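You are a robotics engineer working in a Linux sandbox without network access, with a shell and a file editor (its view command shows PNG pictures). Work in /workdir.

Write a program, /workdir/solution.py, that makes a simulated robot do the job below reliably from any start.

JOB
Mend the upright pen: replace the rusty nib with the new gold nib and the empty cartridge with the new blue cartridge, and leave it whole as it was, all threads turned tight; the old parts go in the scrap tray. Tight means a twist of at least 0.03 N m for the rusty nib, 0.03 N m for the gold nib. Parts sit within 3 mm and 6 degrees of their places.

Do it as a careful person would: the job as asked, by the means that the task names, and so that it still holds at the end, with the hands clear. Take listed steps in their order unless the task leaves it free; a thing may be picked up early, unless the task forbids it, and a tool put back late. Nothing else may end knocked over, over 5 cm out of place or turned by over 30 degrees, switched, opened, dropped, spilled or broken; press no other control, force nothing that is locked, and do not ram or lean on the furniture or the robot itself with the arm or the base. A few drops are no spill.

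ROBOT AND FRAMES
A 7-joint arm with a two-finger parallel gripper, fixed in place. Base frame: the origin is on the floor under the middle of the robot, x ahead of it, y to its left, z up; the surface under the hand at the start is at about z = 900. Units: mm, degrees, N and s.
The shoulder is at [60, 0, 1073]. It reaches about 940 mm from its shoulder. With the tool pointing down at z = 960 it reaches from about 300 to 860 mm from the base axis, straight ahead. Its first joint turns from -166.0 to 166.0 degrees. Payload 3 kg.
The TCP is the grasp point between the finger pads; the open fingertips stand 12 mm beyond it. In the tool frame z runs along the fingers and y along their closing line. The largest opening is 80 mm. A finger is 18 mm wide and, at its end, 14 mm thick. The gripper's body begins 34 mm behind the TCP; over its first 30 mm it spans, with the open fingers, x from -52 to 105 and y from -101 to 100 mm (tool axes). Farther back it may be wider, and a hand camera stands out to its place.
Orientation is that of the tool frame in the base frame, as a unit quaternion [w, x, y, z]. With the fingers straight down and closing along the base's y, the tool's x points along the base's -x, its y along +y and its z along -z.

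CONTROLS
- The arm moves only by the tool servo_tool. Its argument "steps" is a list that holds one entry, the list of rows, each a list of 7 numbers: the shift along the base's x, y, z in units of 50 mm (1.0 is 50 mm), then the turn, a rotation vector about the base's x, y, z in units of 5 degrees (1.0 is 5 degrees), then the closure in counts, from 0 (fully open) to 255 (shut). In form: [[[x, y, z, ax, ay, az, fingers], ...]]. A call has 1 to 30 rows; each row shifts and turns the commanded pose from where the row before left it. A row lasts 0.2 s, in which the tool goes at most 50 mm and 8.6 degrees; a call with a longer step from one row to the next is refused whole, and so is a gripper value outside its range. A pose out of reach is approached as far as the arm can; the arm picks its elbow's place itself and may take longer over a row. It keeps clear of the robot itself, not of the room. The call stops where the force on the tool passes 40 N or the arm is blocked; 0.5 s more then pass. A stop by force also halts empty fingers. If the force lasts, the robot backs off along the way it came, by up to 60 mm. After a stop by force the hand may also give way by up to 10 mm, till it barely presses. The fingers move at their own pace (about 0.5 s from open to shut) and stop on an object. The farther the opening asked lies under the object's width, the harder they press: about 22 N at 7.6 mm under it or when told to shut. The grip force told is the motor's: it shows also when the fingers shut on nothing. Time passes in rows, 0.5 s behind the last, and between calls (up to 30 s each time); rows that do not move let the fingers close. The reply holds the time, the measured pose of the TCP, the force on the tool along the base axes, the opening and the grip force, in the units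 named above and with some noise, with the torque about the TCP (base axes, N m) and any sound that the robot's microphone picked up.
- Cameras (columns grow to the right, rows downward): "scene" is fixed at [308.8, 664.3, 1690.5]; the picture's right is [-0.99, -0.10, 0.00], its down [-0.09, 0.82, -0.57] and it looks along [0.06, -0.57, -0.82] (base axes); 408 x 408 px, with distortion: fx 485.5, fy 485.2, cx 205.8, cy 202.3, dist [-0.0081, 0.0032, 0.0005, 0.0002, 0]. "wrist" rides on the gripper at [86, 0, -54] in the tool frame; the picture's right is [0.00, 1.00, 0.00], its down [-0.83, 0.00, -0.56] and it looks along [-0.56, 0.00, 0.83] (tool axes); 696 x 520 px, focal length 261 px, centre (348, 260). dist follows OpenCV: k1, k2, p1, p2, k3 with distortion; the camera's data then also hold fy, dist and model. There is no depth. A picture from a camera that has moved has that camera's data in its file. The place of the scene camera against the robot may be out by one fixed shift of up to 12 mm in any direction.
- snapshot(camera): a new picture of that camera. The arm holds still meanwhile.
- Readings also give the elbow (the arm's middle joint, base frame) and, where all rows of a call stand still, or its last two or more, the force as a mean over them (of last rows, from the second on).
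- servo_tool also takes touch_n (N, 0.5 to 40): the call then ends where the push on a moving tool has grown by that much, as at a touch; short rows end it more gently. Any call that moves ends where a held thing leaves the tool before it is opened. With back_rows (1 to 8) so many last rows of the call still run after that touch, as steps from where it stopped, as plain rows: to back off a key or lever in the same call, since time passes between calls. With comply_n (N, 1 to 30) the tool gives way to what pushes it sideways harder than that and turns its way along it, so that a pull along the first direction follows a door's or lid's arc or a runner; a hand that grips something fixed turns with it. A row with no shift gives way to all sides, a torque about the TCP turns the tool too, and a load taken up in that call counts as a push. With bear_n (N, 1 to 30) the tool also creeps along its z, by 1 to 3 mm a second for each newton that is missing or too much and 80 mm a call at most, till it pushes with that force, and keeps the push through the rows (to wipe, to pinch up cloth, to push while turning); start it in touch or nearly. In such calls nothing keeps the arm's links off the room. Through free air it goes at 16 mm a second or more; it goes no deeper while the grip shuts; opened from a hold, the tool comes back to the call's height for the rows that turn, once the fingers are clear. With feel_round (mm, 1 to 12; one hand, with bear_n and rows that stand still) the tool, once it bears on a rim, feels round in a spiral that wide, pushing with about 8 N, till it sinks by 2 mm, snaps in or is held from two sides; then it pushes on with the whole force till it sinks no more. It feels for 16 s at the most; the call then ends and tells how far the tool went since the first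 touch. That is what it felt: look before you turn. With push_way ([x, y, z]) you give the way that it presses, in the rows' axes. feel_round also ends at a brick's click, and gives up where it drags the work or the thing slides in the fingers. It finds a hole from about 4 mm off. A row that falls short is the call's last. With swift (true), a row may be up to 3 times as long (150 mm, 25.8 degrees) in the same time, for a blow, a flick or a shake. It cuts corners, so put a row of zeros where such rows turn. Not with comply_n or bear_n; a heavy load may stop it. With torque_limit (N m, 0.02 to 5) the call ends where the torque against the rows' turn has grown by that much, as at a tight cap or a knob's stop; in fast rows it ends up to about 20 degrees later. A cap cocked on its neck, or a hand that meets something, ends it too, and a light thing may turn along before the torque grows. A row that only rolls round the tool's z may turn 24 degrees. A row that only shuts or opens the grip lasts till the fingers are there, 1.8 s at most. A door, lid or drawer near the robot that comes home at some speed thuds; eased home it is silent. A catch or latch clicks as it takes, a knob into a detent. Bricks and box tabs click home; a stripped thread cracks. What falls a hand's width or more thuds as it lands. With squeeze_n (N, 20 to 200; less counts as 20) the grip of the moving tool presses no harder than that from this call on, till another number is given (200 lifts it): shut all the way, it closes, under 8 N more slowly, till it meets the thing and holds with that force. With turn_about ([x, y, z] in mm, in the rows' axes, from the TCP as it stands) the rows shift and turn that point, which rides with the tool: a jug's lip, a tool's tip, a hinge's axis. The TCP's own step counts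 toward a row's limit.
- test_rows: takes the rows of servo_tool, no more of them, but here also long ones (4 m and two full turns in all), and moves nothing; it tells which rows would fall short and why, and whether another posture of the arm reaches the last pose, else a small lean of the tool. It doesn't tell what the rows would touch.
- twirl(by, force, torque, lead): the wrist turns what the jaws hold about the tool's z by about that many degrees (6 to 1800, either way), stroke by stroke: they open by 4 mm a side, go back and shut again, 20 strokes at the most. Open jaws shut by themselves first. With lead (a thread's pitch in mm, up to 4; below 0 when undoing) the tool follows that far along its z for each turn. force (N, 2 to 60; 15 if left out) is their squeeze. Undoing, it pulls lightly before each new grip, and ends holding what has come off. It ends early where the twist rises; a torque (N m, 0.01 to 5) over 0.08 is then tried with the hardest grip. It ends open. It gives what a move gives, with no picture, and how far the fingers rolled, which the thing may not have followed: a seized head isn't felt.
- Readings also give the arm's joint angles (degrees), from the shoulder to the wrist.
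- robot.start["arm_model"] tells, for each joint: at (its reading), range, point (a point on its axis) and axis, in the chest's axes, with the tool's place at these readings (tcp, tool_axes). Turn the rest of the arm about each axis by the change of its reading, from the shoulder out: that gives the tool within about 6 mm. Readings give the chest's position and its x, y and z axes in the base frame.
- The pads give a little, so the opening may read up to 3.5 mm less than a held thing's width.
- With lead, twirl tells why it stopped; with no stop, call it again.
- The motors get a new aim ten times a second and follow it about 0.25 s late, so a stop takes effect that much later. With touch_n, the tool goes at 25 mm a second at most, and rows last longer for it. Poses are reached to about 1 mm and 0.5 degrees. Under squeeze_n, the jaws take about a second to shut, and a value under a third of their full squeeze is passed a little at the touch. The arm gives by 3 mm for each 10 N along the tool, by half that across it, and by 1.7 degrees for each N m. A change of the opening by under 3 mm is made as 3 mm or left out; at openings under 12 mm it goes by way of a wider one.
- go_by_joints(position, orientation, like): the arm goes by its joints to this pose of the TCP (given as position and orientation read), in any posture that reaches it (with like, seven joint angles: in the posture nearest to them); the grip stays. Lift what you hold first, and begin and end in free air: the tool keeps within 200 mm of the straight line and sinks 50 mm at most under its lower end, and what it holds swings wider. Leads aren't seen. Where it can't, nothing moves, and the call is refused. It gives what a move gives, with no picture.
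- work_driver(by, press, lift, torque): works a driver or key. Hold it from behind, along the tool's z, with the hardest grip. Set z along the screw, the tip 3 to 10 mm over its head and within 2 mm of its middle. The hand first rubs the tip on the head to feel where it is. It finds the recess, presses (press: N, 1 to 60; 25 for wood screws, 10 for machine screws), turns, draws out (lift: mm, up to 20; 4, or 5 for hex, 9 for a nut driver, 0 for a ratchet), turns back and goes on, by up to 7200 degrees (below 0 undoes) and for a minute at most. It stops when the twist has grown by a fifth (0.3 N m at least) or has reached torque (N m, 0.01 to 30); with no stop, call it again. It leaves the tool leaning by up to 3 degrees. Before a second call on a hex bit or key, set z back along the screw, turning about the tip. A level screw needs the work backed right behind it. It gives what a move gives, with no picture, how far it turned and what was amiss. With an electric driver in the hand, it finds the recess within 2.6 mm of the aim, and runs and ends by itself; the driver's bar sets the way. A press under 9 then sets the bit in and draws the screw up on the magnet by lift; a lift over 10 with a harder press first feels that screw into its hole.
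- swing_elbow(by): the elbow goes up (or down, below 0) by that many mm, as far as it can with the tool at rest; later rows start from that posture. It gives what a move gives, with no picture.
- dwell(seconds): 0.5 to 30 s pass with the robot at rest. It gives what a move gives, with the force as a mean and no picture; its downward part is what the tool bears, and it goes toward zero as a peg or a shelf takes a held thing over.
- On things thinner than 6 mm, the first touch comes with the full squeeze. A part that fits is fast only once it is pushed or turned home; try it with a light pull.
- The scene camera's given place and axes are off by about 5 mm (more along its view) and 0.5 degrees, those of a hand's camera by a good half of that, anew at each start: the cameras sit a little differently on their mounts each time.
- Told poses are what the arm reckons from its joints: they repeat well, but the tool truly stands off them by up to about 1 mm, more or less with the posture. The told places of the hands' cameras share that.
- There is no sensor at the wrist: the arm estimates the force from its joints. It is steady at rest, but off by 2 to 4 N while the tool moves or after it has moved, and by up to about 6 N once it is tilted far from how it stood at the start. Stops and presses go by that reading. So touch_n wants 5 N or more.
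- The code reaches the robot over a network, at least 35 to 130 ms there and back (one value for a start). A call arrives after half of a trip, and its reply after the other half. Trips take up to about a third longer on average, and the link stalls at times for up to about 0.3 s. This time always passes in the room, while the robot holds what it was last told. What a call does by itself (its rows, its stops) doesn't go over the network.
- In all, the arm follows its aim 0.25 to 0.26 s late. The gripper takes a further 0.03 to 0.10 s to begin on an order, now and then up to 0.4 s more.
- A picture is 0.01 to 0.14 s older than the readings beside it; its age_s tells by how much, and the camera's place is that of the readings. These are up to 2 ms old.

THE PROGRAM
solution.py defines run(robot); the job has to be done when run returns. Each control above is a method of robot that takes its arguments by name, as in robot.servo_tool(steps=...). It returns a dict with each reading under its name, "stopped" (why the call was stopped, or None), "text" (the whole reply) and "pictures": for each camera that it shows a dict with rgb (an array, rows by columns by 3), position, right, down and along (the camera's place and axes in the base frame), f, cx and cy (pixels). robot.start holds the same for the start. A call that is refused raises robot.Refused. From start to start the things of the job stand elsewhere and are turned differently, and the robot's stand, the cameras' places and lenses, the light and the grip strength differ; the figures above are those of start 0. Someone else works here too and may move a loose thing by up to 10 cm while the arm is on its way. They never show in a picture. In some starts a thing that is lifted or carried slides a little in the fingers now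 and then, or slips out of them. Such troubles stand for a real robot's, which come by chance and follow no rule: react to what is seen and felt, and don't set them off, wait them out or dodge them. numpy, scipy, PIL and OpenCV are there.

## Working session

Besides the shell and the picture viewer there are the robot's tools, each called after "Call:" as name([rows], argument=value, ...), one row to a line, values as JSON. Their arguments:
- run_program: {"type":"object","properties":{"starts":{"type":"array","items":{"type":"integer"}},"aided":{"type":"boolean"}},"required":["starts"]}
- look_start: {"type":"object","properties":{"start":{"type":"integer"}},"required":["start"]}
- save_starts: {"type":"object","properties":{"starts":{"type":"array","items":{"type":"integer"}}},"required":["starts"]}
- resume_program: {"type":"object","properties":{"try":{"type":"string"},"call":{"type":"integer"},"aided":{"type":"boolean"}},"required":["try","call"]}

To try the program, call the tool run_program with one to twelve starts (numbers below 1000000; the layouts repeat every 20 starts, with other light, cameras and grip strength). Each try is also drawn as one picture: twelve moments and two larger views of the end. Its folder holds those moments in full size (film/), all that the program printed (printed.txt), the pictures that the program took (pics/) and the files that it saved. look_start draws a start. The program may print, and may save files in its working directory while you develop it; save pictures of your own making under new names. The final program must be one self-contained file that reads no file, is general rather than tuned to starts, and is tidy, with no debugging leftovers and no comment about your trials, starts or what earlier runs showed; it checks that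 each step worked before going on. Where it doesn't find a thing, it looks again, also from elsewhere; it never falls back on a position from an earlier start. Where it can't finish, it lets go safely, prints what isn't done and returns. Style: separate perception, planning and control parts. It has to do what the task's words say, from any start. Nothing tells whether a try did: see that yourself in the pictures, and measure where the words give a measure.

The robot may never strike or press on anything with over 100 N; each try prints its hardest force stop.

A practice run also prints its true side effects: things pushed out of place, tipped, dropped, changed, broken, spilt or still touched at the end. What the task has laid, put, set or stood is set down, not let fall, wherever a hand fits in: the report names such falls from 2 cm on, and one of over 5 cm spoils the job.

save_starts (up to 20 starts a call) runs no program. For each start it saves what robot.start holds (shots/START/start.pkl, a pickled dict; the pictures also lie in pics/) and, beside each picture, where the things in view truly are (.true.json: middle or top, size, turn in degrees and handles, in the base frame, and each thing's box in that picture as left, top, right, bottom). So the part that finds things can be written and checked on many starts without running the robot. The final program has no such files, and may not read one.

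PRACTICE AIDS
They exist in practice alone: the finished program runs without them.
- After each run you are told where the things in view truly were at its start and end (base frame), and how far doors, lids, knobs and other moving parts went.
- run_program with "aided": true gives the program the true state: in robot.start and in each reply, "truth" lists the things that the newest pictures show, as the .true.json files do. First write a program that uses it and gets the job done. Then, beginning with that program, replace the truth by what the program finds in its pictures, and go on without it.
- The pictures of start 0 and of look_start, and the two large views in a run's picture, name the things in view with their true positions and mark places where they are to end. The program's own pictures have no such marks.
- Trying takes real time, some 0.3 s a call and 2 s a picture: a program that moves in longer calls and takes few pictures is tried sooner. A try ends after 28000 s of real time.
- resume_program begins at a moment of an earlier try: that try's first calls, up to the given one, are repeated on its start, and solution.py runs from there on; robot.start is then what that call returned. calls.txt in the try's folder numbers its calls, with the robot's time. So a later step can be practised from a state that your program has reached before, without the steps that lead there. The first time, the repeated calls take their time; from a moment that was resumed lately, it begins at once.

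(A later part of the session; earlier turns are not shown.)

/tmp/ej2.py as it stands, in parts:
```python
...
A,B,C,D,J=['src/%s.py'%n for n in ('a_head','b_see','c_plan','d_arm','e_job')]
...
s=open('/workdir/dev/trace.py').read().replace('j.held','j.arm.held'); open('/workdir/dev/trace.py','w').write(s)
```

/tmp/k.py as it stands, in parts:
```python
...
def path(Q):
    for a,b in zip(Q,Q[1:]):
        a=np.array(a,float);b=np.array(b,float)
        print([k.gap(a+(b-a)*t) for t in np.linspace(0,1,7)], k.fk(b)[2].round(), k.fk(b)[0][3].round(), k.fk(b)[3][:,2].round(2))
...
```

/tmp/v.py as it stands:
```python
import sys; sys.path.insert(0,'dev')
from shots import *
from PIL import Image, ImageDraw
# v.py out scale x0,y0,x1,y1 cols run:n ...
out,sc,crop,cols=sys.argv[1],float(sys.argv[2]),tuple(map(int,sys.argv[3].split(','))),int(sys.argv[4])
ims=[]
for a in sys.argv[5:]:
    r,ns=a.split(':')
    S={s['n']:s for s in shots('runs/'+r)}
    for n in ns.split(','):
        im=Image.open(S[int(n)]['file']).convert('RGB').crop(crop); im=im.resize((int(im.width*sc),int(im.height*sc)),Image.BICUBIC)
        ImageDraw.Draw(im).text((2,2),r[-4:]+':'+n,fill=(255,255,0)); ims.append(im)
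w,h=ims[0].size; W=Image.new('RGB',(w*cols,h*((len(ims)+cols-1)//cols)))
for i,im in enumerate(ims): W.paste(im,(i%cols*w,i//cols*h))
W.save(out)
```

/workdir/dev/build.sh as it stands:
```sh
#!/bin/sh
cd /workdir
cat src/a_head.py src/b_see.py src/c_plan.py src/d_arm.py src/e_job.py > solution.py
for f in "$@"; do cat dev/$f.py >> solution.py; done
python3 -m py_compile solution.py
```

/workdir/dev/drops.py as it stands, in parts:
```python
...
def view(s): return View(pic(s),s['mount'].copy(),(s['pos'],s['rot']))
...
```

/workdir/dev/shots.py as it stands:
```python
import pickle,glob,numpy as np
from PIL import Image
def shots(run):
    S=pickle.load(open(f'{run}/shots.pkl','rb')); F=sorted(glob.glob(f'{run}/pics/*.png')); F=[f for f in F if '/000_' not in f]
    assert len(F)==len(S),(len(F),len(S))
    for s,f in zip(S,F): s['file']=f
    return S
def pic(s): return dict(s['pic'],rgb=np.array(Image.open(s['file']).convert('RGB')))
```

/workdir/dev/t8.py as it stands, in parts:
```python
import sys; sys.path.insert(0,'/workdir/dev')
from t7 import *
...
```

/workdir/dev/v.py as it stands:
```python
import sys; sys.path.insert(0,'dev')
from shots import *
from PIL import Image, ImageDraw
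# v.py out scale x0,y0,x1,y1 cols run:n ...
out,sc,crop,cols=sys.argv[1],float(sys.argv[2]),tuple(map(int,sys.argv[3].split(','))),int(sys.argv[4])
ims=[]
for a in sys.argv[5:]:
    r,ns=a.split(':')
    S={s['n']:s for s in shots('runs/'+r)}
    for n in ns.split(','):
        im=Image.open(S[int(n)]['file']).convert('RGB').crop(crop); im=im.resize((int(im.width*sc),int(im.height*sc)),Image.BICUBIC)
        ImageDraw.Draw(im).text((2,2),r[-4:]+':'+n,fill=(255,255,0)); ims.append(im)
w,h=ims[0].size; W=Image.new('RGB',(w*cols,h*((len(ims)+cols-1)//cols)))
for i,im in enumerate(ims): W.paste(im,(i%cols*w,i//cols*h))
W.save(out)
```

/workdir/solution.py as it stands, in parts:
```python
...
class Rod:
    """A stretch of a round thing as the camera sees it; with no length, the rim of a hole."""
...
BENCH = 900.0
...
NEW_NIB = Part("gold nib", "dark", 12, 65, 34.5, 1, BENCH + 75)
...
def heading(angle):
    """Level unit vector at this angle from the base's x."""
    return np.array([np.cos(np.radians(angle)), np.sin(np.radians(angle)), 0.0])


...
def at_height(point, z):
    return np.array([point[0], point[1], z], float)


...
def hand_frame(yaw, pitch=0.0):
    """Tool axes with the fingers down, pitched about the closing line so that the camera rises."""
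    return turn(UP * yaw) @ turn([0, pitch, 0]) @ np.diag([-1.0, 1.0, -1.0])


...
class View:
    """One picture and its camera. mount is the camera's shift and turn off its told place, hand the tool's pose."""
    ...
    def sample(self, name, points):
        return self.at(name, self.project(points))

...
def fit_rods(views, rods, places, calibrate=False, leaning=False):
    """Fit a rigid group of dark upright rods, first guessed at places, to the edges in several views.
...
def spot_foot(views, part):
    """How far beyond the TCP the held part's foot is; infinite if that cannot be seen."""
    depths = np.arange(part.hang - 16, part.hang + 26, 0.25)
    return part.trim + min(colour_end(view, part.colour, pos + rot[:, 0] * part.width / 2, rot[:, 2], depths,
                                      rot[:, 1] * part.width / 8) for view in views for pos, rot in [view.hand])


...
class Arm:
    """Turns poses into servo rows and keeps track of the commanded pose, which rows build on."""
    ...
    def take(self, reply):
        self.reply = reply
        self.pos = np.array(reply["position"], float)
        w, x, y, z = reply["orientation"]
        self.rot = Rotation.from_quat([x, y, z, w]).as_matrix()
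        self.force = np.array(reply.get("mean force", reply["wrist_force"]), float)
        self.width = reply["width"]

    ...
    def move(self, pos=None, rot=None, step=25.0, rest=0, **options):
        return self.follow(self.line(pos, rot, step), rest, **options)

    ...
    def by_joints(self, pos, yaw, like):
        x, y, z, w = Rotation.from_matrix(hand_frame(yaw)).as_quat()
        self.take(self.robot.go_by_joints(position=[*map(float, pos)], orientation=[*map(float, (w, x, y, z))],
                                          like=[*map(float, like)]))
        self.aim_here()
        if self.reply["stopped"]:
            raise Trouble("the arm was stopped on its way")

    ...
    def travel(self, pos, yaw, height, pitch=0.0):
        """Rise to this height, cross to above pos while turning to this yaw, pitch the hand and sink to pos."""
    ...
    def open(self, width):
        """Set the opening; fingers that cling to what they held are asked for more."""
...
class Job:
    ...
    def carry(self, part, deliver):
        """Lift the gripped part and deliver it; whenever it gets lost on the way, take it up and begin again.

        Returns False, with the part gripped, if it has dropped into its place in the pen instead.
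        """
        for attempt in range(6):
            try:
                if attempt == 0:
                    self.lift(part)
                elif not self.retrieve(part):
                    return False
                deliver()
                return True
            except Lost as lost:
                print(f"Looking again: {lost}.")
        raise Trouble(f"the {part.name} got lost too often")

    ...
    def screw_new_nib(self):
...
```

```bash
cd /workdir; python3 dev/v.py /tmp/a.png 3 270,130,430,380 4 069_start3018:189,201,203,284 069_start3000:$(grep -A12 '> lower_onto_pen' runs/069_start3000/trace.txt | grep -o '#[0-9]* snap' | sed -n 3,4p | tr -d '#snap ' | paste -sd,) 069_start3017:$(grep -A12 '> lower_onto_pen' runs/069_start3017/trace.txt | grep -o '#[0-9]* snap' | sed -n 3,4p | tr -d '#snap ' | paste -sd,); for s in 2005 3000 3010 3013; do grep -B1 'go_by' runs/069_start$s/trace.txt | tail -n +3 | cut -c1-170; done; sed -n '/^> fit_new/,/^> screw_new/p' runs/069_start3018/trace.txt | tail -32 | cut -c1-150
```

```text
--
            #111 servo t 200.5 [403.3, 73.3, 1230.0] F [-1.1, -0.6, -2.2] w 25.6 ELBOW 253 [-62, -61, 41, 126, 36, 104, 14]
            #112 go_by t 203.4 [402.7, 72.7, 1230.0] F [-1.0, -1.1, -1.0] w 25.6
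--
      #305 servo t 538.6 [304.2, 248.8, 1230.0] F [-0.6, -0.9, -1.1] w 25.6 ELBOW 157 [0, -46, 29, 129, 21, 91, 66]
      #306 go_by t 541.0 [304.9, 249.6, 1229.6] F [-1.3, -0.1, 0.3] w 25.6
--
            #111 servo t 203.4 [387.3, 125.4, 1229.3] F [-0.8, 2.0, -2.0] w 26.2 ELBOW 244 [-50, -59, 40, 127, 35, 102, 25]
            #112 go_by t 206.4 [386.7, 124.6, 1230.0] F [-1.1, 1.5, 0.0] w 26.2
--
          #114 servo t 206.1 [370.3, 159.7, 1228.9] F [-1.6, -0.4, -1.5] w 25.6 ELBOW 277 [-55, -68, 42, 126, 41, 110, 25]
          #115 go_by t 209.8 [370.5, 161.4, 1230.0] F [-0.8, -0.9, -0.9] w 25.6
--
        #25 servo t 46.3 [299.6, 255.4, 1229.6] F [0.2, 0.1, 0.0] w 31.7 ELBOW 145 [4, -44, 28, 129, 19, 91, 69]
        #26 go_by t 48.7 [300.0, 255.2, 1230.1] F [0.3, -0.2, -0.4] w 31.7
--
            #59 servo t 100.8 [299.5, 255.3, 1230.1] F [-0.2, -0.6, 0.0] w 47.1 ELBOW -144 [89, -44, -28, 129, -19, 91, -158]
            #60 go_by t 105.3 [299.2, 255.3, 1229.9] F [-0.1, 0.3, -0.4] w 47.1
--
      #184 servo t 314.4 [299.7, 255.1, 1230.4] F [0.1, -0.7, -1.1] w 21.3 ELBOW 135 [6, -43, 26, 129, 18, 90, 82]
      #185 go_by t 317.1 [299.6, 255.2, 1230.1] F [0.5, 0.1, -0.3] w 21.3
--
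      #356 servo t 648.0 [328.8, 224.7, 1230.0] F [-0.4, 0.4, -0.3] w 25.7 ELBOW 141 [-2, -44, 28, 129, 18, 91, 69]
      #357 go_by t 650.4 [328.1, 224.3, 1229.9] F [-1.4, -0.1, 0.2] w 25.7
  > carry blue cartridge <function Job.fit_new_cartridge.<locals>.<lambda> at 0x7f9acdde7e20>
    > lift blue cartridge
      #167 servo t 289.4 [383.7, 482.8, 1075.3] F [0.2, 2.5, 0.0] w 7.2
    > lower_onto_pen -45.22 966.00
      > measure_barrel -45.22
        #168 servo t 292.9 [371.0, 309.2, 1075.3] F [1.86, 1.92, -0.57] w 7.2
        #169 snap [371.0, 309.2, 1075.3] 
        #170 servo t 296.4 [371.0, 309.2, 1075.5] F [1.56, 1.75, -0.5] w 7.2 ELBOW 80 [5, -23, 36, 137, 15, 62, 77]
        #171 snap [371.0, 309.2, 1075.5] 
        < spot_foot 59.25
        < fit_rods Fit[[370.7, 309.0, 0.0]] lean 0.4 share 0.98
        < fit_rods Fit[[370.7, 309.1, 0.0]] lean 0.0 share 0.98
      > lower [370.7, 309.1, 0.0] -45.22 988.00 966.00 24
        #172 servo t 298.3 [370.6, 309.4, 1048.9] F [2.0, 1.3, -0.7] w 7.2 ELBOW 75 [5, -21, 37, 140, 15, 58, 77]
        #173 servo t 299.3 [370.7, 309.1, 1047.8] F [1.6, 1.1, -0.6] w 7.2 ELBOW 74 [5, -21, 37, 140, 15, 57, 78]
        #174 servo t 303.0 [371.9, 309.3, 1025.6] F [1.6, 1.8, 17.0] w 7.2 ELBOW 69 [5, -19, 38, 142, 15, 53, 78]
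  < carry True
  #175 servo t 304.6 [371.6, 308.6, 1025.9] F [1.92, 1.21, 5.6] w 7.2 ELBOW 69 [5, -19, 38, 142, 15, 53, 78]
  #176 servo t 307.5 [372.0, 309.4, 1001.7] F [0.9, 1.7, 17.6] w 7.2 ELBOW 62 [5, -17, 39, 144, 14, 49, 79]
  > release blue cartridge
    #177 servo t 309.6 [371.9, 309.4, 1002.3] F [1.48, 1.56, -0.9] w 21.3 ELBOW 61 [5, -17, 39, 144, 14, 49, 79]
  > press_home blue cartridge 942.30
    #178 servo t 310.7 [370.6, 308.8, 1045.7] F [2.2, 3.0, -0.7] w 21.3 ELBOW 74 [5, -21, 37, 140, 15, 57, 78]
    #179 servo t 312.3 [370.6, 308.8, 1045.5] F [2.29, 2.98, -0.57] w 0.0 ELBOW 74 [5, -21, 37, 140, 15, 57, 78]
    #180 servo t 313.2 [370.7, 308.9, 1039.8] F [1.0, 2.9, 0.3] w 0.0 ELBOW 73 [5, -21, 37, 141, 15, 56, 78]
    #181 servo t 314.2 [370.7, 308.6, 1037.9] F [1.1, 1.6, -0.8] w 0.0 ELBOW 72 [5, -21, 37, 141, 15, 56, 78]
    #182 servo t 315.1 [371.1, 309.7, 1037.0] F [0.7, 0.7, 0.3] w 0.0 ELBOW 72 [5, -20, 37, 141, 14, 55, 78]
    #183 servo t 316.1 [370.3, 308.7, 1036.9] F [2.0, 0.9, 0.5] w 0.0 ELBOW 72 [5, -21, 37, 141, 15, 56, 78]
    > push_down 1010.30 22
      #184 servo t 321.8 [371.2, 309.5, 1010.6] F [0.7, 1.4, 4.0] w 0.0 ELBOW 64 [5, -18, 39, 143, 14, 51, 79] stopped in row 26: the force on the too
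    #185 servo t 322.8 [370.3, 308.6, 1035.5] F [1.4, 1.3, -0.3] w 0.0 ELBOW 71 [6, -20, 37, 141, 14, 55, 78]
> screw_new_nib
```

View /tmp/a.png

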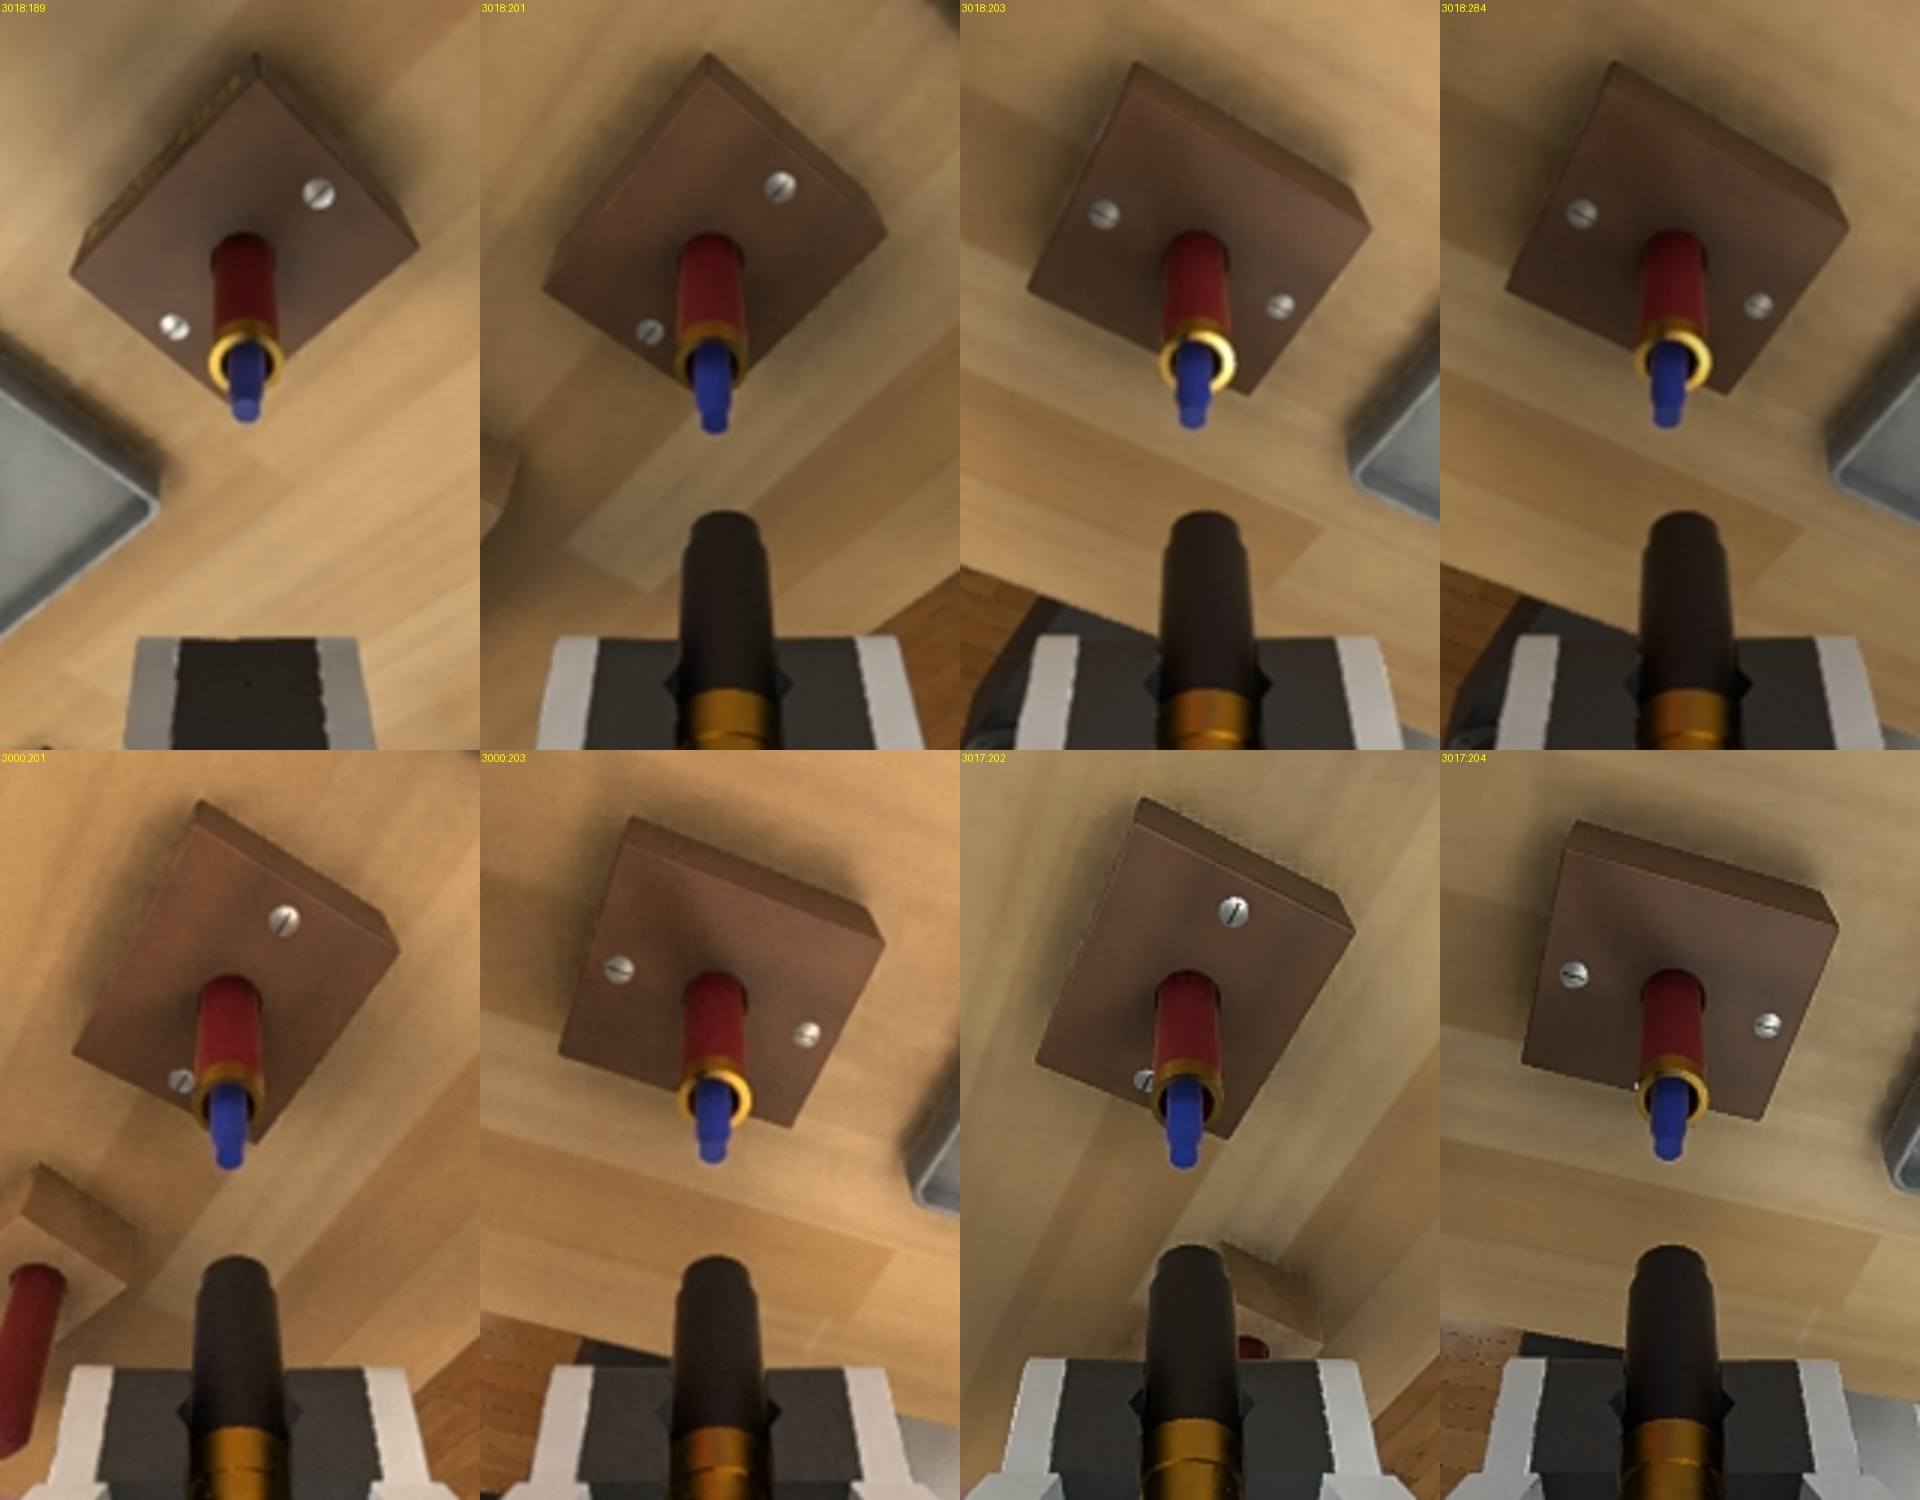

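```bash
cd /workdir; cat dev/shots.py; sh dev/build.sh; cat > dev/t13.py <<'E'
import sys,re,glob; sys.path[:0]=['/workdir','/workdir/dev']
from solution import *
import solution as S
from shots import shots,pic
NECK=Rod('dark',2.4,992.5,997); BODY=Rod('dark',3.4,985,991)
def side_off(view,part,depths,r):
    pos,rot=view.hand; ys=np.arange(-12,12.01,0.1); out=[]
    for d in depths:
        g=view.sample('green',pos+rot[:,2]*d+np.outer(ys,rot[:,1]))
        gr=np.gradient(g); l=ys[np.where((ys>-r-3)&(ys<-r+3),gr,0).argmin()]; h=ys[np.where((ys>r-3)&(ys<r+3),gr,0).argmax()]
        out.append(((l+h)/2,h-l))
    return np.median(out,axis=0)
for d in sorted(glob.glob('runs/05[5-9]_*')+glob.glob('runs/069_*')):
    try: T=open(d+'/trace.txt').read()
    except: continue
    m=re.search(r'^> screw_new_nib.*?> lower_onto_pen (\S+)(.*?)(> push_down|> stand_clear)',T,re.S|re.M)
    if not m or 'retrieve' in m.group(2): continue
    yaw=float(m.group(1)); B=m.group(2); ns=[int(n) for n in re.findall(r'#(\d+) snap',B)[:2]]
    SH={s['n']:s for s in shots(d)}
    V=[View(pic(SH[n]),SH[n]['mount'].copy(),(SH[n]['pos'],SH[n]['rot'])) for n in ns]
    pen=np.array(eval(re.findall(r'> lower (\[.*?\])',B)[0]))
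    f=fit_rods(V,[NECK],[pen]); f2=fit_rods(V,[BODY],[pen])
    R=hand_frame(yaw)
    ft=[spot_foot([v],NEW_NIB) for v in V]; so=np.array([side_off(v,NEW_NIB,np.arange(18,26),6) for v in V]).mean(axis=0)
    print(d[5:].replace('_start',':'),'tip',((f.places[0]-pen)@R)[:2].round(1),'%.1f'%f.share,'body',((f2.places[0]-pen)@R)[:2].round(1),'%.1f'%f2.share,'foot',np.round(ft,1),'y %.1f w %.1f'%tuple(so),end=' | ')
    for seg in B.split('> lower [')[1:9]:
        seg=seg.split('> measure')[0]; L=[l for l in seg.split('\n') if ' servo ' in l]
        p=np.array(eval(re.search(r'(\[.*?\]) F',L[-1]).group(1))); q=np.array(eval(re.search(r'(\[.*?\]) F',L[-2]).group(1)))
        print(((p-pen)@R)[:2].round(1),'%.1f'%(p[2]-998) if p[2]>1024 else 'IN',end=' ')
    print()
E
python3 dev/t13.py
```

```text
import pickle,glob,numpy as np
from PIL import Image
def shots(run):
    S=pickle.load(open(f'{run}/shots.pkl','rb')); F=sorted(glob.glob(f'{run}/pics/*.png')); F=[f for f in F if '/000_' not in f]
    assert len(F)==len(S),(len(F),len(S))
    for s,f in zip(S,F): s['file']=f
    return S
def pic(s): return dict(s['pic'],rgb=np.array(Image.open(s['file']).convert('RGB')))
056:2006 tip [ 1.3 -0.6] 1.0 body [-0.  -0.4] 0.5 foot [33.  32.8] y -0.6 w 11.8 | [ 0.2 -0.7] 34.2 [-0.8 -0.7] 34.2 [1.4 0.3] IN 
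056:2015 tip [ 0.9 -0.3] 1.0 body [ 0.8 -0.4] 0.6 foot [36.2 35. ] y 0.5 w 12.3 | [-0.1  0.1] IN 
056:2018 tip [ 1.5 -0. ] 0.9 body [-0.   0.1] 0.4 foot [35.2 34.5] y -0.1 w 12.7 | [0.4 0.2] IN 
056:2019 tip [ 1.3 -0.3] 1.0 body [ 1.3 -0.1] 0.6 foot [35.8 35.2] y -0.1 w 12.3 | [ 0.2 -0.1] IN 
059:2000 tip [ 0.2 -0.3] 0.9 body [-1.3 -0.2] 0.6 foot [34.8 34. ] y 0.2 w 12.7 | [0.4 0.6] IN 
059:2001 tip [ 0.3 -0. ] 1.0 body [-1.7  0. ] 0.6 foot [35.  34.8] y 0.3 w 12.5 | [ 0.4 -0.3] IN 
059:2002 tip [1.2 0. ] 0.9 body [-0.5  0. ] 0.5 foot [33.8 34.2] y -0.3 w 12.5 | [ 0.2 -0.3] IN 
059:2003 tip [ 0.4 -0.1] 0.9 body [ 0.3 -0.1] 0.6 foot [34.8 34.8] y -0.4 w 12.4 | [ 0.1 -0.7] IN 
059:2004 tip [1.2 0.3] 1.0 body [ 1.9 -0.2] 0.3 foot [35.8 35.2] y 0.2 w 12.6 | [ 0.3 -0.1] IN Traceback (most recent call last):
  File "/workdir/dev/t13.py", line 21, in <module>
    pen=np.array(eval(re.findall(r'> lower (\[.*?\])',B)[0]))
                      ~~~~~~~~~~~~~~~~~~~~~~~~~~~~~~~~~~^^^
IndexError: list index out of range
```

```bash
cd /workdir; sed -i "s/if not m or 'retrieve' in m.group(2): continue/if not m or 'retrieve' in m.group(2) or '> lower [' not in m.group(2): continue/; s/runs\/05\[5-9\]_\*/runs\/05[0-9]_*/" dev/t13.py; python3 dev/t13.py 2>&1 | cut -c1-260
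```

```text
056:2006 tip [ 1.3 -0.6] 1.0 body [-0.  -0.4] 0.5 foot [33.  32.8] y -0.6 w 11.8 | [ 0.2 -0.7] 34.2 [-0.8 -0.7] 34.2 [1.4 0.3] IN 
056:2015 tip [ 0.9 -0.3] 1.0 body [ 0.8 -0.4] 0.6 foot [36.2 35. ] y 0.5 w 12.3 | [-0.1  0.1] IN 
056:2018 tip [ 1.5 -0. ] 0.9 body [-0.   0.1] 0.4 foot [35.2 34.5] y -0.1 w 12.7 | [0.4 0.2] IN 
056:2019 tip [ 1.3 -0.3] 1.0 body [ 1.3 -0.1] 0.6 foot [35.8 35.2] y -0.1 w 12.3 | [ 0.2 -0.1] IN 
059:2000 tip [ 0.2 -0.3] 0.9 body [-1.3 -0.2] 0.6 foot [34.8 34. ] y 0.2 w 12.7 | [0.4 0.6] IN 
059:2001 tip [ 0.3 -0. ] 1.0 body [-1.7  0. ] 0.6 foot [35.  34.8] y 0.3 w 12.5 | [ 0.4 -0.3] IN 
059:2002 tip [1.2 0. ] 0.9 body [-0.5  0. ] 0.5 foot [33.8 34.2] y -0.3 w 12.5 | [ 0.2 -0.3] IN 
059:2003 tip [ 0.4 -0.1] 0.9 body [ 0.3 -0.1] 0.6 foot [34.8 34.8] y -0.4 w 12.4 | [ 0.1 -0.7] IN 
059:2004 tip [1.2 0.3] 1.0 body [ 1.9 -0.2] 0.3 foot [35.8 35.2] y 0.2 w 12.6 | [ 0.3 -0.1] IN 
059:2009 tip [-0.7 -0.4] 0.9 body [0.7 0.1] 0.6 foot [33.2 34. ] y -0.6 w 12.0 | [ 0.3 -0.4] IN 
059:2010 tip [-0.2 -1.2] 1.0 body [-0.5 -0.3] 0.4 foot [34.  33.5] y 0.2 w 12.4 | [ 0.  -0.3] IN 
059:2011 tip [1.1 0.3] 0.9 body [1.4 0.3] 0.4 foot [34.2 34.8] y -0.7 w 12.6 | [1. 0.] IN 
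059:2012 tip [ 1.  -0.6] 0.9 body [ 1.  -0.7] 0.8 foot [35.2 36. ] y -0.7 w 12.5 | [-0.6  0.5] IN 
069:2005 tip [ 1.1 -0. ] 0.9 body [ 0.7 -0.1] 0.6 foot [35.5 34.8] y 0.2 w 12.3 | [ 0.3 -0.3] IN 
069:3000 tip [-0.2 -0.2] 1.0 body [0.3 0.1] 0.6 foot [32.  31.2] y 0.0 w 11.9 | [ 0.3 -0.4] 33.9 [-0.2  0. ] 34.3 [ 1.6 -0.2] IN 
069:3010 tip [ 0.9 -0.7] 0.9 body [-0.3 -0.1] 0.5 foot [32.5 31.8] y 0.4 w 12.2 | [ 0.8 -0.5] 34.0 [-0.5 -0.4] 34.1 [ 1.4 -0.8] IN 
069:3013 tip [ 1.2 -0.5] 1.0 body [ 0.8 -0.2] 0.6 foot [32.2 31.5] y 0.2 w 12.0 | [ 0.7 -0.3] 34.7 [-0.9 -0.1] 34.9 [ 1.2 -0. ] IN 
069:3015 tip [ 0.9 -0.2] 0.9 body [0.9 0. ] 0.6 foot [33.8 33.2] y -0.1 w 12.4 | [-0.6 -0.2] IN 
069:3016 tip [-0.3 -0.3] 0.9 body [ 0.6 -0.6] 0.5 foot [32.8 33.5] y -1.2 w 12.4 | [-0.4 -0.8] IN 
069:3017 tip [ 0.1 -0.6] 1.0 body [ 0.5 -0.4] 0.6 foot [34.8 35.2] y -0.4 w 12.6 | [-0.  -0.6] IN 
069:3018 tip [-0.5 -0.8] 0.9 body [0.7 0. ] 0.6 foot [36. 35.] y 0.2 w 12.6 | [ 0.7 -0.3] 34.3 [-0.3 -0.4] 34.6 [1.5 0.3] 34.4 [0.1 0.9] 34.4 [ 1.6 -0.7] 34.2 [1.1 0.4] 34.5 [ 0.1 -1.4] 34.4 [ 1.1 -0.5] 34.3 
069:3019 tip [ 0.9 -0.5] 1.0 body [ 0.9 -0.4] 0.7 foot [34.2 34.2] y -0.3 w 12.4 | [0.3 0.4] IN 
```

```bash
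cd /workdir; sed -n '/^> scrap_old_nib/,/> lift/p' runs/069_start3012/trace.txt | grep -v '^ *[<>]' | cut -c1-150; sh dev/build.sh; cat >> solution.py <<'E'

def run(robot):
    arm = Arm(robot)
    arm.closure = 255
    def show(tag):
        r = arm.reply
        print(tag, r['t'], r['position'], r['joint angles'], r['elbow'], 'aside %.0f' % ((np.array(r['elbow']) - arm.shoulder) @ heading(arm.side(arm.pos) + 90)), r['stopped'], 'reach' in r['text'])
    def joints(pos, yaw, like):
        try: arm.by_joints(pos, yaw, like); show('ok')
        except robot.Refused as e: print('refused', np.round(like), e)
    show('start')
    side = arm.side(arm.pos); pos = arm.pos.copy()
    for by in (30, -30):
        arm.take(robot.swing_elbow(by=by)); show('swung %d' % by)
    joints(pos, arm.yaw, [side, -10, 0, 115, 0, 77, side - arm.yaw])
    arm.raise_elbow = lambda h: None
    arm.travel(pos, side + 45, pos[2]); show('turned')
    joints(pos, side + 45, [side, -10, 0, 115, 0, 77, -45])
    far = at_height(arm.shoulder + heading(side) * 480, BENCH + 330)
    arm.move(far); show('far')
    joints(far, side + 45, [side, -10, 0, 115, 0, 77, -45])
E
```

```text
            #49 servo t 92.3 [149.7, 517.9, 1067.7] F [1.01, 0.67, -0.29] w 47.1
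            #50 snap [149.7, 517.9, 1067.7] 
            #51 servo t 95.7 [150.0, 517.9, 1068.0] F [0.34, -1.48, -0.55] w 47.1
            #52 snap [150.0, 517.9, 1068.0] 
          #53 servo t 97.1 [150.0, 517.8, 1067.9] F [0.39, -1.63, -0.59] w 26.1
          #54 servo t 98.6 [149.9, 516.5, 1061.9] F [0.83, -0.65, 1.0] w 26.1
          #55 servo t 101.4 [149.9, 516.8, 1008.1] F [-0.3, -0.1, -0.4] w 26.1
          #56 servo t 102.3 [149.1, 516.1, 1007.9] F [0.4, 0.3, -0.1] w 26.1
          #57 servo t 103.9 [149.2, 516.1, 1007.9] F [0.35, 0.12, -0.01] w 12.0
          #58 snap [149.2, 516.1, 1007.9] 
          #59 servo t 105.5 [148.8, 521.4, 1008.1] F [2.24, -3.02, 2.33] w 12.0
          #60 servo t 106.6 [148.9, 521.8, 1008.0] F [0.9, -5.85, 2.34] w 12.0
          #61 servo t 107.8 [148.7, 522.2, 1007.9] F [2.1, -9.83, 2.67] w 12.0
        #62 servo t 111.7 [148.6, 521.7, 1008.5] F [-1.8, -10.3, 3.3] w 11.7
          #63 servo t 112.9 [149.4, 516.1, 1008.4] F [0.1, -1.6, -0.3] w 11.7
          #64 servo t 114.0 [149.4, 516.1, 1008.5] F [0.14, -1.64, -0.26] w 25.8
          #65 servo t 117.0 [149.8, 516.1, 1008.5] F [0.8, 0.0, 0.2] w 25.8
          #66 servo t 118.0 [148.3, 516.1, 1008.3] F [1.9, -0.6, 1.1] w 25.8
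          #67 servo t 118.9 [149.4, 516.7, 1008.5] F [1.6, -0.5, 1.6] w 25.8
          #68 servo t 120.5 [149.2, 516.6, 1009.4] F [1.52, -1.11, 1.38] w 12.0
          #69 servo t 122.0 [149.0, 522.3, 1008.8] F [1.46, -9.43, 0.1] w 12.3
        #70 servo t 126.2 [148.8, 521.8, 1009.5] F [1.8, -10.9, 5.1] w 12.0
          #71 servo t 127.3 [149.6, 516.0, 1009.4] F [-0.8, 0.5, 0.4] w 12.0
          #72 servo t 128.5 [149.6, 516.0, 1009.4] F [-0.71, 0.52, 0.45] w 26.1
          #73 servo t 131.4 [149.6, 516.3, 1009.6] F [0.4, 0.7, 0.8] w 26.1
          #74 servo t 133.4 [149.5, 516.4, 1009.6] F [0.79, 0.57, 0.36] w 12.0
          #75 servo t 134.9 [149.1, 522.2, 1009.5] F [-0.3, -10.02, 3.06] w 12.0
        #76 servo t 138.9 [148.8, 521.8, 1009.9] F [-1.7, -10.6, 4.5] w 11.7
          #77 servo t 140.1 [149.5, 516.3, 1009.7] F [-0.6, -0.4, 3.8] w 11.7
          #78 servo t 141.0 [149.4, 516.2, 1008.7] F [-0.58, -0.14, 1.48] w 25.8
          #79 servo t 143.9 [149.6, 515.6, 1009.1] F [0.8, -0.1, -1.1] w 25.8
          #80 servo t 144.9 [149.2, 516.6, 1010.2] F [1.1, -0.4, -2.1] w 25.8
          #81 servo t 145.9 [149.1, 516.3, 1010.0] F [2.3, -2.1, -1.2] w 25.8
          #82 servo t 147.4 [149.2, 516.3, 1010.1] F [2.31, -2.04, -1.27] w 12.0
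          #83 servo t 149.0 [149.4, 522.3, 1010.0] F [-0.46, -10.14, 1.56] w 12.3
        #84 servo t 152.9 [148.7, 522.7, 1010.7] F [1.4, -12.1, 2.9] w 11.7 ELBOW -65 [10, 13, 73, 120, -15, 62, -162]
          #85 servo t 154.3 [149.5, 516.6, 1010.8] F [-0.6, -0.6, 3.4] w 11.7
          #86 servo t 155.4 [149.5, 516.6, 1009.8] F [0.51, -1.03, 0.96] w 25.8
          #87 servo t 158.4 [149.1, 516.1, 1010.3] F [1.0, 0.7, -0.9] w 25.8
          #88 servo t 159.9 [149.3, 516.0, 1010.1] F [0.79, 0.26, -0.06] w 12.3
          #89 servo t 161.5 [149.0, 522.6, 1010.4] F [0.77, -13.29, 7.03] w 12.3
        #90 servo t 165.4 [148.7, 524.7, 1010.4] F [1.3, -1.6, 1.4] w 12.3 ELBOW -247 [3, 61, 96, 117, -59, 87, -134]
        #91 servo t 166.4 [149.2, 524.9, 1013.8] F [1.8, -0.5, -0.5] w 12.3 ELBOW -247 [3, 61, 97, 117, -59, 87, -134]
          #92 servo t 167.8 [149.6, 515.9, 1014.5] F [1.0, -0.3, 0.3] w 12.3 ELBOW -262 [-1, 63, 99, 122, -62, 83, -133]
        #93 servo t 168.7 [149.1, 516.0, 1022.1] F [0.5, 0.0, -1.2] w 12.3 ELBOW -261 [-1, 63, 100, 122, -61, 84, -133]
          #94 snap [149.1, 516.0, 1022.1] 
```

Call:
resume_program(try="069_start3011", call=101, aided=true)

```text
start 3011: the program ran to its end; ended at 191 s after 7 calls; force stops 0; side effects: pen nib old is still touched; picture: runs/070_start3011/film.png
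truly, at the start (base frame, mm): blue cartridge middle [439.0, 445.0, 941.0], turned -79.0 degrees; gold nib middle [431.0, 489.0, 957.0], turned -79.0 degrees; pen cap middle [519.0, 310.0, 1017.0], turned -90.0 degrees; spares block middle [439.0, 445.0, 915.0], turned -79.0 degrees
truly, at the end (base frame, mm): blue cartridge middle [439.0, 445.0, 941.0], turned -79.0 degrees; gold nib middle [430.0, 489.0, 957.0], turned -79.0 degrees; pen cap middle [446.0, 401.0, 955.0], turned -96.0 degrees; rusty nib middle [458.0, 268.0, 1230.0], turned -51.0 degrees; empty cartridge middle [520.0, 309.0, 962.0], turned -69.0 degrees; scrap tray top [520.0, 160.0, 904.0], turned -90.0 degrees; pen barrel middle [520.0, 309.0, 943.0], turned -69.0 degrees; scrap tray middle [520.0, 160.0, 909.0], turned -90.0 degrees; spares block middle [440.0, 445.0, 915.0], turned -79.0 degrees; blank jotter middle [700.0, 395.0, 903.0], turned -94.0 degrees
truly, parts that move: maker bench drawer one slides from 0 (shut) to 331 (open) mm: 0 at the start, 0 to 0 on the way, 0 at the end; hot foil press ram slides from 0 (shut) to 36 (open) mm: -0 at the start, -0 to -0 on the way, -0 at the end; hot foil press power switch turns from -45 (shut) to 45 (open) degrees: -45 at the start, -45 to -45 on the way, -45 at the end; hot foil press die slides from 0 (shut) to 18 (open) mm: -0 at the start, -0 to -0 on the way, -0 at the end; hot foil press table slides from 0 (shut) to 130 (open) mm: 0 at the start, 0 to 0 on the way, 0 at the end; maker bench drawer two slides from 0 (shut) to 331 (open) mm: 0 at the start, 0 to 0 on the way, 0 at the end
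start 181.8 [350.1, 195.0, 1228.5] [-71.8, 62.3, 138.8, 127.1, -37.0, 104.4, -134.4] [190.0, -221.0, 1274.9] aside -256 None False
swung 30 182.8 [350.6, 195.5, 1228.5] [-81.4, 55.5, 141.3, 128.0, -31.4, 99.0, -141.1] [143.9, -213.8, 1305.1] aside -224 None False
swung -30 183.8 [350.5, 195.5, 1228.4] [-72.5, 61.6, 138.9, 127.1, -36.5, 103.9, -135.0] [186.0, -220.9, 1277.8] aside -254 None False
refused [  34.  -10.    0.  115.    0.   77. -176.] it found no way there; nothing moved
turned 188.6 [351.1, 196.1, 1228.7] [-103.1, 44.4, 151.4, 129.4, -19.6, 91.3, -24.1] [60.1, -173.9, 1349.0] aside -144 None False
refused [ 34. -10.   0. 115.   0.  77. -45.] it found no way there; nothing moved
far 190.4 [458.3, 268.2, 1230.2] [-95.5, 20.5, 137.9, 110.6, -13.6, 85.1, -33.8] [110.2, -58.0, 1390.1] aside -76 None False
refused [ 34. -10.   0. 115.   0.  77. -45.] it found no way there; nothing moved
```

```bash
cd /workdir; sh dev/build.sh; cat >> solution.py <<'E'

def run(robot):
    arm = Arm(robot)
    arm.closure = 255
    def show(tag):
        r = arm.reply
        print(tag, r['t'], r['position'], r['joint angles'], r['elbow'], 'aside %.0f' % ((np.array(r['elbow']) - arm.shoulder) @ heading(arm.side(arm.pos) + 90)), r['stopped'], 'reach' in r['text'])
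    def joints(pos, yaw, like):
        try: arm.by_joints(pos, yaw, like); show('ok')
        except robot.Refused as e: print('refused', np.round(like), e)
    side = arm.side(arm.pos); pos = arm.pos.copy()
    arm.raise_elbow = lambda h: None
    arm.travel(pos, side, pos[2]); show('turned')
    joints(pos, side, arm.reply['joint angles'])
    far = at_height(arm.shoulder + heading(side) * 440, BENCH + 330)
    arm.move(far); show('far')
    joints(far, side, [side - 75, 0, 75, 115, 0, 77, 0])
    arm.travel(np.array([520, 160, 950.]), side, 1100); arm.open(40); arm.travel(pos, side, 1100); show('empty')
    joints(pos, side, [side, -10, 0, 115, 0, 77, 0])
E
```

```text
(no output)
```

Call:
resume_program(try="069_start3011", call=101, aided=true)

```text
start 3011: the program ran to its end; ended at 206 s after 8 calls; force stops 0; side effects: none; picture: runs/071_start3011/film.png
truly, at the start (base frame, mm): blue cartridge middle [439.0, 445.0, 941.0], turned -79.0 degrees; gold nib middle [431.0, 489.0, 957.0], turned -79.0 degrees; pen cap middle [519.0, 310.0, 1017.0], turned -90.0 degrees; spares block middle [439.0, 445.0, 915.0], turned -79.0 degrees
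truly, at the end (base frame, mm): blue cartridge middle [439.0, 445.0, 941.0], turned -79.0 degrees; gold nib middle [430.0, 489.0, 957.0], turned -79.0 degrees; pen cap middle [446.0, 401.0, 955.0], turned -96.0 degrees; rusty nib middle [526.0, 189.0, 910.0], turned 165.0 degrees; empty cartridge middle [520.0, 309.0, 962.0], turned -69.0 degrees; scrap tray top [520.0, 160.0, 904.0], turned -90.0 degrees; pen barrel middle [520.0, 309.0, 943.0], turned -69.0 degrees; scrap tray middle [520.0, 160.0, 909.0], turned -90.0 degrees; spares block middle [440.0, 445.0, 915.0], turned -79.0 degrees
turned 187.5 [350.4, 195.9, 1228.4] [-103.5, 44.5, 151.7, 129.5, -19.4, 91.2, 20.7] [57.8, -174.0, 1349.1] aside -143 None False
ok 188.4 [349.8, 194.9, 1228.3] [-99.7, 46.1, 149.6, 129.4, -21.5, 92.3, 23.4] [71.0, -182.9, 1343.2] aside -158 None False
far 189.7 [424.7, 245.4, 1230.7] [-93.7, 30.3, 139.9, 117.0, -19.0, 87.3, 17.3] [106.0, -108.0, 1378.0] aside -115 None False
refused [-41.   0.  75. 115.   0.  77.   0.] it found no way there; nothing moved
empty 199.4 [349.7, 194.9, 1228.6] [-102.0, 45.3, 150.9, 129.6, -20.3, 91.7, 22.1] [63.0, -178.0, 1347.1] aside -149 None False
ok 205.7 [349.8, 195.3, 1228.5] [32.9, -37.3, 0.7, 130.4, 0.5, 87.0, -0.6] [-46.3, -67.0, 1373.9] aside 4 None False
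```

```bash
cd /workdir; sed -n '/^> scrap_old_nib/,/> lift/p' runs/069_start3015/trace.txt | tail -78 | cut -c1-128 | grep -v '> straighten\|> regrip'; python3 dev/v.py /tmp/a.png 2 230,150,470,450 3 069_start3015:$(sed -n '/^> scrap_old_nib/,/> lift/p' runs/069_start3015/trace.txt | grep -o '#[0-9]* snap' | tail -3 | tr -d '#snap ' | paste -sd,)
```

```text
          #67 servo t 118.2 [220.3, 452.1, 1008.6] F [-0.28, 0.68, 2.04] w 12.0
          #68 servo t 119.5 [220.4, 453.2, 1008.7] F [0.72, 0.29, 2.32] w 12.0
          #69 servo t 120.7 [220.7, 454.1, 1008.3] F [-1.05, -1.57, 3.37] w 12.0
          #70 servo t 121.9 [220.6, 454.9, 1008.5] F [-0.97, -2.18, 4.69] w 12.0
          #71 servo t 123.1 [220.5, 456.3, 1008.2] F [-0.89, -2.15, 4.67] w 12.0
          #72 servo t 124.3 [220.5, 456.9, 1008.4] F [-0.88, -3.73, 4.94] w 12.0
        < lean 8.50
        #73 servo t 128.4 [220.6, 456.7, 1008.9] F [-2.4, -0.9, 5.1] w 12.0
          #74 servo t 130.1 [219.7, 444.5, 1008.9] F [-1.8, 1.1, 4.6] w 12.0
          #75 servo t 131.1 [219.8, 444.6, 1007.6] F [-0.34, 0.45, 2.11] w 26.0
          #76 servo t 134.1 [219.6, 444.2, 1008.1] F [0.2, 0.0, -0.5] w 26.0
          #77 servo t 135.1 [219.7, 445.1, 1008.7] F [-0.3, -0.9, 0.0] w 26.0
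          #78 servo t 136.8 [219.7, 445.1, 1008.8] F [-0.28, -0.9, 0.11] w 11.7
        > lean 7 8.50 8
          #79 servo t 138.8 [220.6, 457.8, 1008.5] F [-1.62, -3.05, 3.06] w 11.7
        < lean 8.50
        #80 servo t 142.8 [221.0, 458.0, 1009.2] F [-1.3, -2.0, 4.2] w 11.7
          #81 servo t 144.4 [220.6, 444.9, 1009.5] F [-1.8, 0.7, 3.5] w 11.6
          #82 servo t 145.6 [220.2, 445.0, 1009.3] F [-1.03, 0.13, -0.13] w 25.6
          #83 servo t 148.6 [220.2, 445.0, 1008.7] F [0.2, 0.6, 0.6] w 25.6
          #84 servo t 149.7 [219.9, 445.0, 1010.0] F [0.6, 0.2, 1.7] w 25.6
          #85 servo t 151.3 [219.9, 445.0, 1010.0] F [0.64, 0.23, 1.72] w 12.0
        > lean 7 8.50 8
          #86 servo t 153.3 [221.2, 457.4, 1009.7] F [0.42, -1.64, 3.04] w 12.0
        < lean 8.50
        #87 servo t 157.3 [221.3, 457.7, 1010.2] F [0.1, -0.2, 3.3] w 12.1
          #88 servo t 159.0 [220.4, 445.2, 1010.3] F [0.5, 1.3, 2.0] w 12.0
          #89 servo t 160.2 [220.4, 444.9, 1009.9] F [0.87, 0.74, 0.93] w 26.0
          #90 servo t 163.2 [220.6, 444.9, 1010.2] F [0.5, 0.8, 0.3] w 26.0 ELBOW 140 [-5, -27, 72, 136, 31, 57, 50]
          #91 servo t 164.8 [220.1, 445.0, 1009.7] F [0.64, 1.47, 1.17] w 11.7 ELBOW 139 [-5, -27, 72, 136, 31, 57, 49]
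        > lean 7 8.50 8
          #92 servo t 166.8 [221.4, 457.5, 1009.4] F [-0.92, -1.57, -0.55] w 11.7 ELBOW 128 [-16, -24, 83, 128, 23, 65, 55]
        < lean 8.50
        #93 servo t 170.8 [221.2, 458.1, 1010.1] F [0.9, -2.8, 4.3] w 11.7
          #94 servo t 172.5 [219.9, 445.1, 1010.6] F [-0.8, 1.8, 0.4] w 11.7 ELBOW 63 [14, -14, 54, 137, 14, 52, -188]
          #95 servo t 173.5 [220.1, 444.6, 1010.3] F [0.22, 1.62, -0.51] w 25.7 ELBOW 64 [14, -14, 54, 137, 14, 52, -188]
          #96 servo t 176.5 [220.2, 444.7, 1009.8] F [0.9, -0.4, 0.6] w 25.7 ELBOW 152 [-6, -30, 73, 136, 33, 58, 48]
          #97 servo t 177.5 [220.2, 444.7, 1011.0] F [1.0, 0.0, 0.3] w 25.7 ELBOW 152 [-6, -30, 72, 135, 33, 58, 47]
          #98 servo t 178.5 [219.6, 445.1, 1011.0] F [-0.7, 1.4, 0.2] w 25.7 ELBOW 152 [-6, -30, 73, 135, 33, 58, 48]
          #99 servo t 180.2 [219.6, 445.1, 1011.0] F [-0.58, 1.45, 0.26] w 12.0 ELBOW 152 [-6, -30, 73, 135, 33, 58, 48]
        > lean 7 8.50 8
          #100 servo t 182.2 [221.4, 458.0, 1010.4] F [-0.3, -3.75, 2.35] w 12.0 ELBOW 132 [-17, -25, 83, 127, 24, 66, 55]
        < lean 8.50
        #101 servo t 186.2 [220.7, 457.8, 1011.0] F [0.7, -2.8, 4.6] w 12.0
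        #102 servo t 187.4 [220.7, 459.5, 1013.5] F [1.0, 0.3, 0.2] w 12.7
          #103 servo t 188.0 [220.6, 457.5, 1013.5] F [0.5, 0.6, -0.3] w 0.0 stopped in row 1: the held thing left the tool; the
        #104 servo t 189.1 [220.8, 457.9, 1021.3] F [-0.4, 0.3, -1.3] w 0.0
          #105 snap [220.8, 457.9, 1021.3] 
        < band 980.75
        #106 servo t 191.0 [220.5, 457.7, 1009.0] F [0.9, 0.6, -0.2] w 0.0
          #107 servo t 192.2 [220.4, 457.7, 1009.3] F [0.79, 0.54, -0.12] w 26.0
          #108 servo t 194.6 [229.6, 445.9, 1011.5] F [1.3, -4.2, -0.3] w 29.0 stopped in row 8: the force on the tool passed it
          #109 servo t 198.6 [223.0, 445.4, 1011.0] F [-0.1, -0.1, -0.2] w 26.0 ELBOW 131 [-3, -25, 70, 136, 29, 56, 51]
          #110 servo t 199.6 [221.6, 445.3, 1011.9] F [0.5, -0.3, 0.9] w 26.0 ELBOW 132 [-3, -26, 70, 136, 29, 56, 51]
          #111 servo t 200.7 [220.2, 445.5, 1012.2] F [0.7, 0.0, 0.1] w 26.0 ELBOW 132 [-3, -26, 70, 136, 29, 56, 51]
          #112 servo t 202.3 [220.2, 445.5, 1012.2] F [0.61, -0.06, 0.11] w 11.4 ELBOW 132 [-3, -26, 70, 136, 29, 56, 51]
        > lean 7 8.50 8
          #113 servo t 204.3 [221.0, 458.0, 1011.7] F [-1.38, -2.4, 2.77] w 11.6 ELBOW 117 [-15, -22, 82, 128, 21, 64, 57]
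        < lean 8.50
        #114 servo t 208.3 [220.7, 457.6, 1011.4] F [-1.0, -4.2, 2.3] w 11.8
        #115 servo t 209.5 [220.7, 457.7, 1014.1] F [-1.7, -2.5, -1.0] w 11.7
          #116 servo t 211.2 [219.8, 445.4, 1016.2] F [-0.3, 0.0, -0.2] w 11.6 ELBOW 63 [16, -14, 52, 136, 14, 52, -187]
        #117 servo t 212.2 [219.7, 445.3, 1023.5] F [-0.2, 0.5, -1.1] w 11.6 ELBOW 67 [16, -15, 52, 136, 14, 54, -187]
          #118 snap [219.7, 445.3, 1023.5] 
        < band 975.00
      > carry rusty nib <function Job.scrap.<locals>.deliver at 0x7f46d67d3c40>
        > lift rusty nib
```

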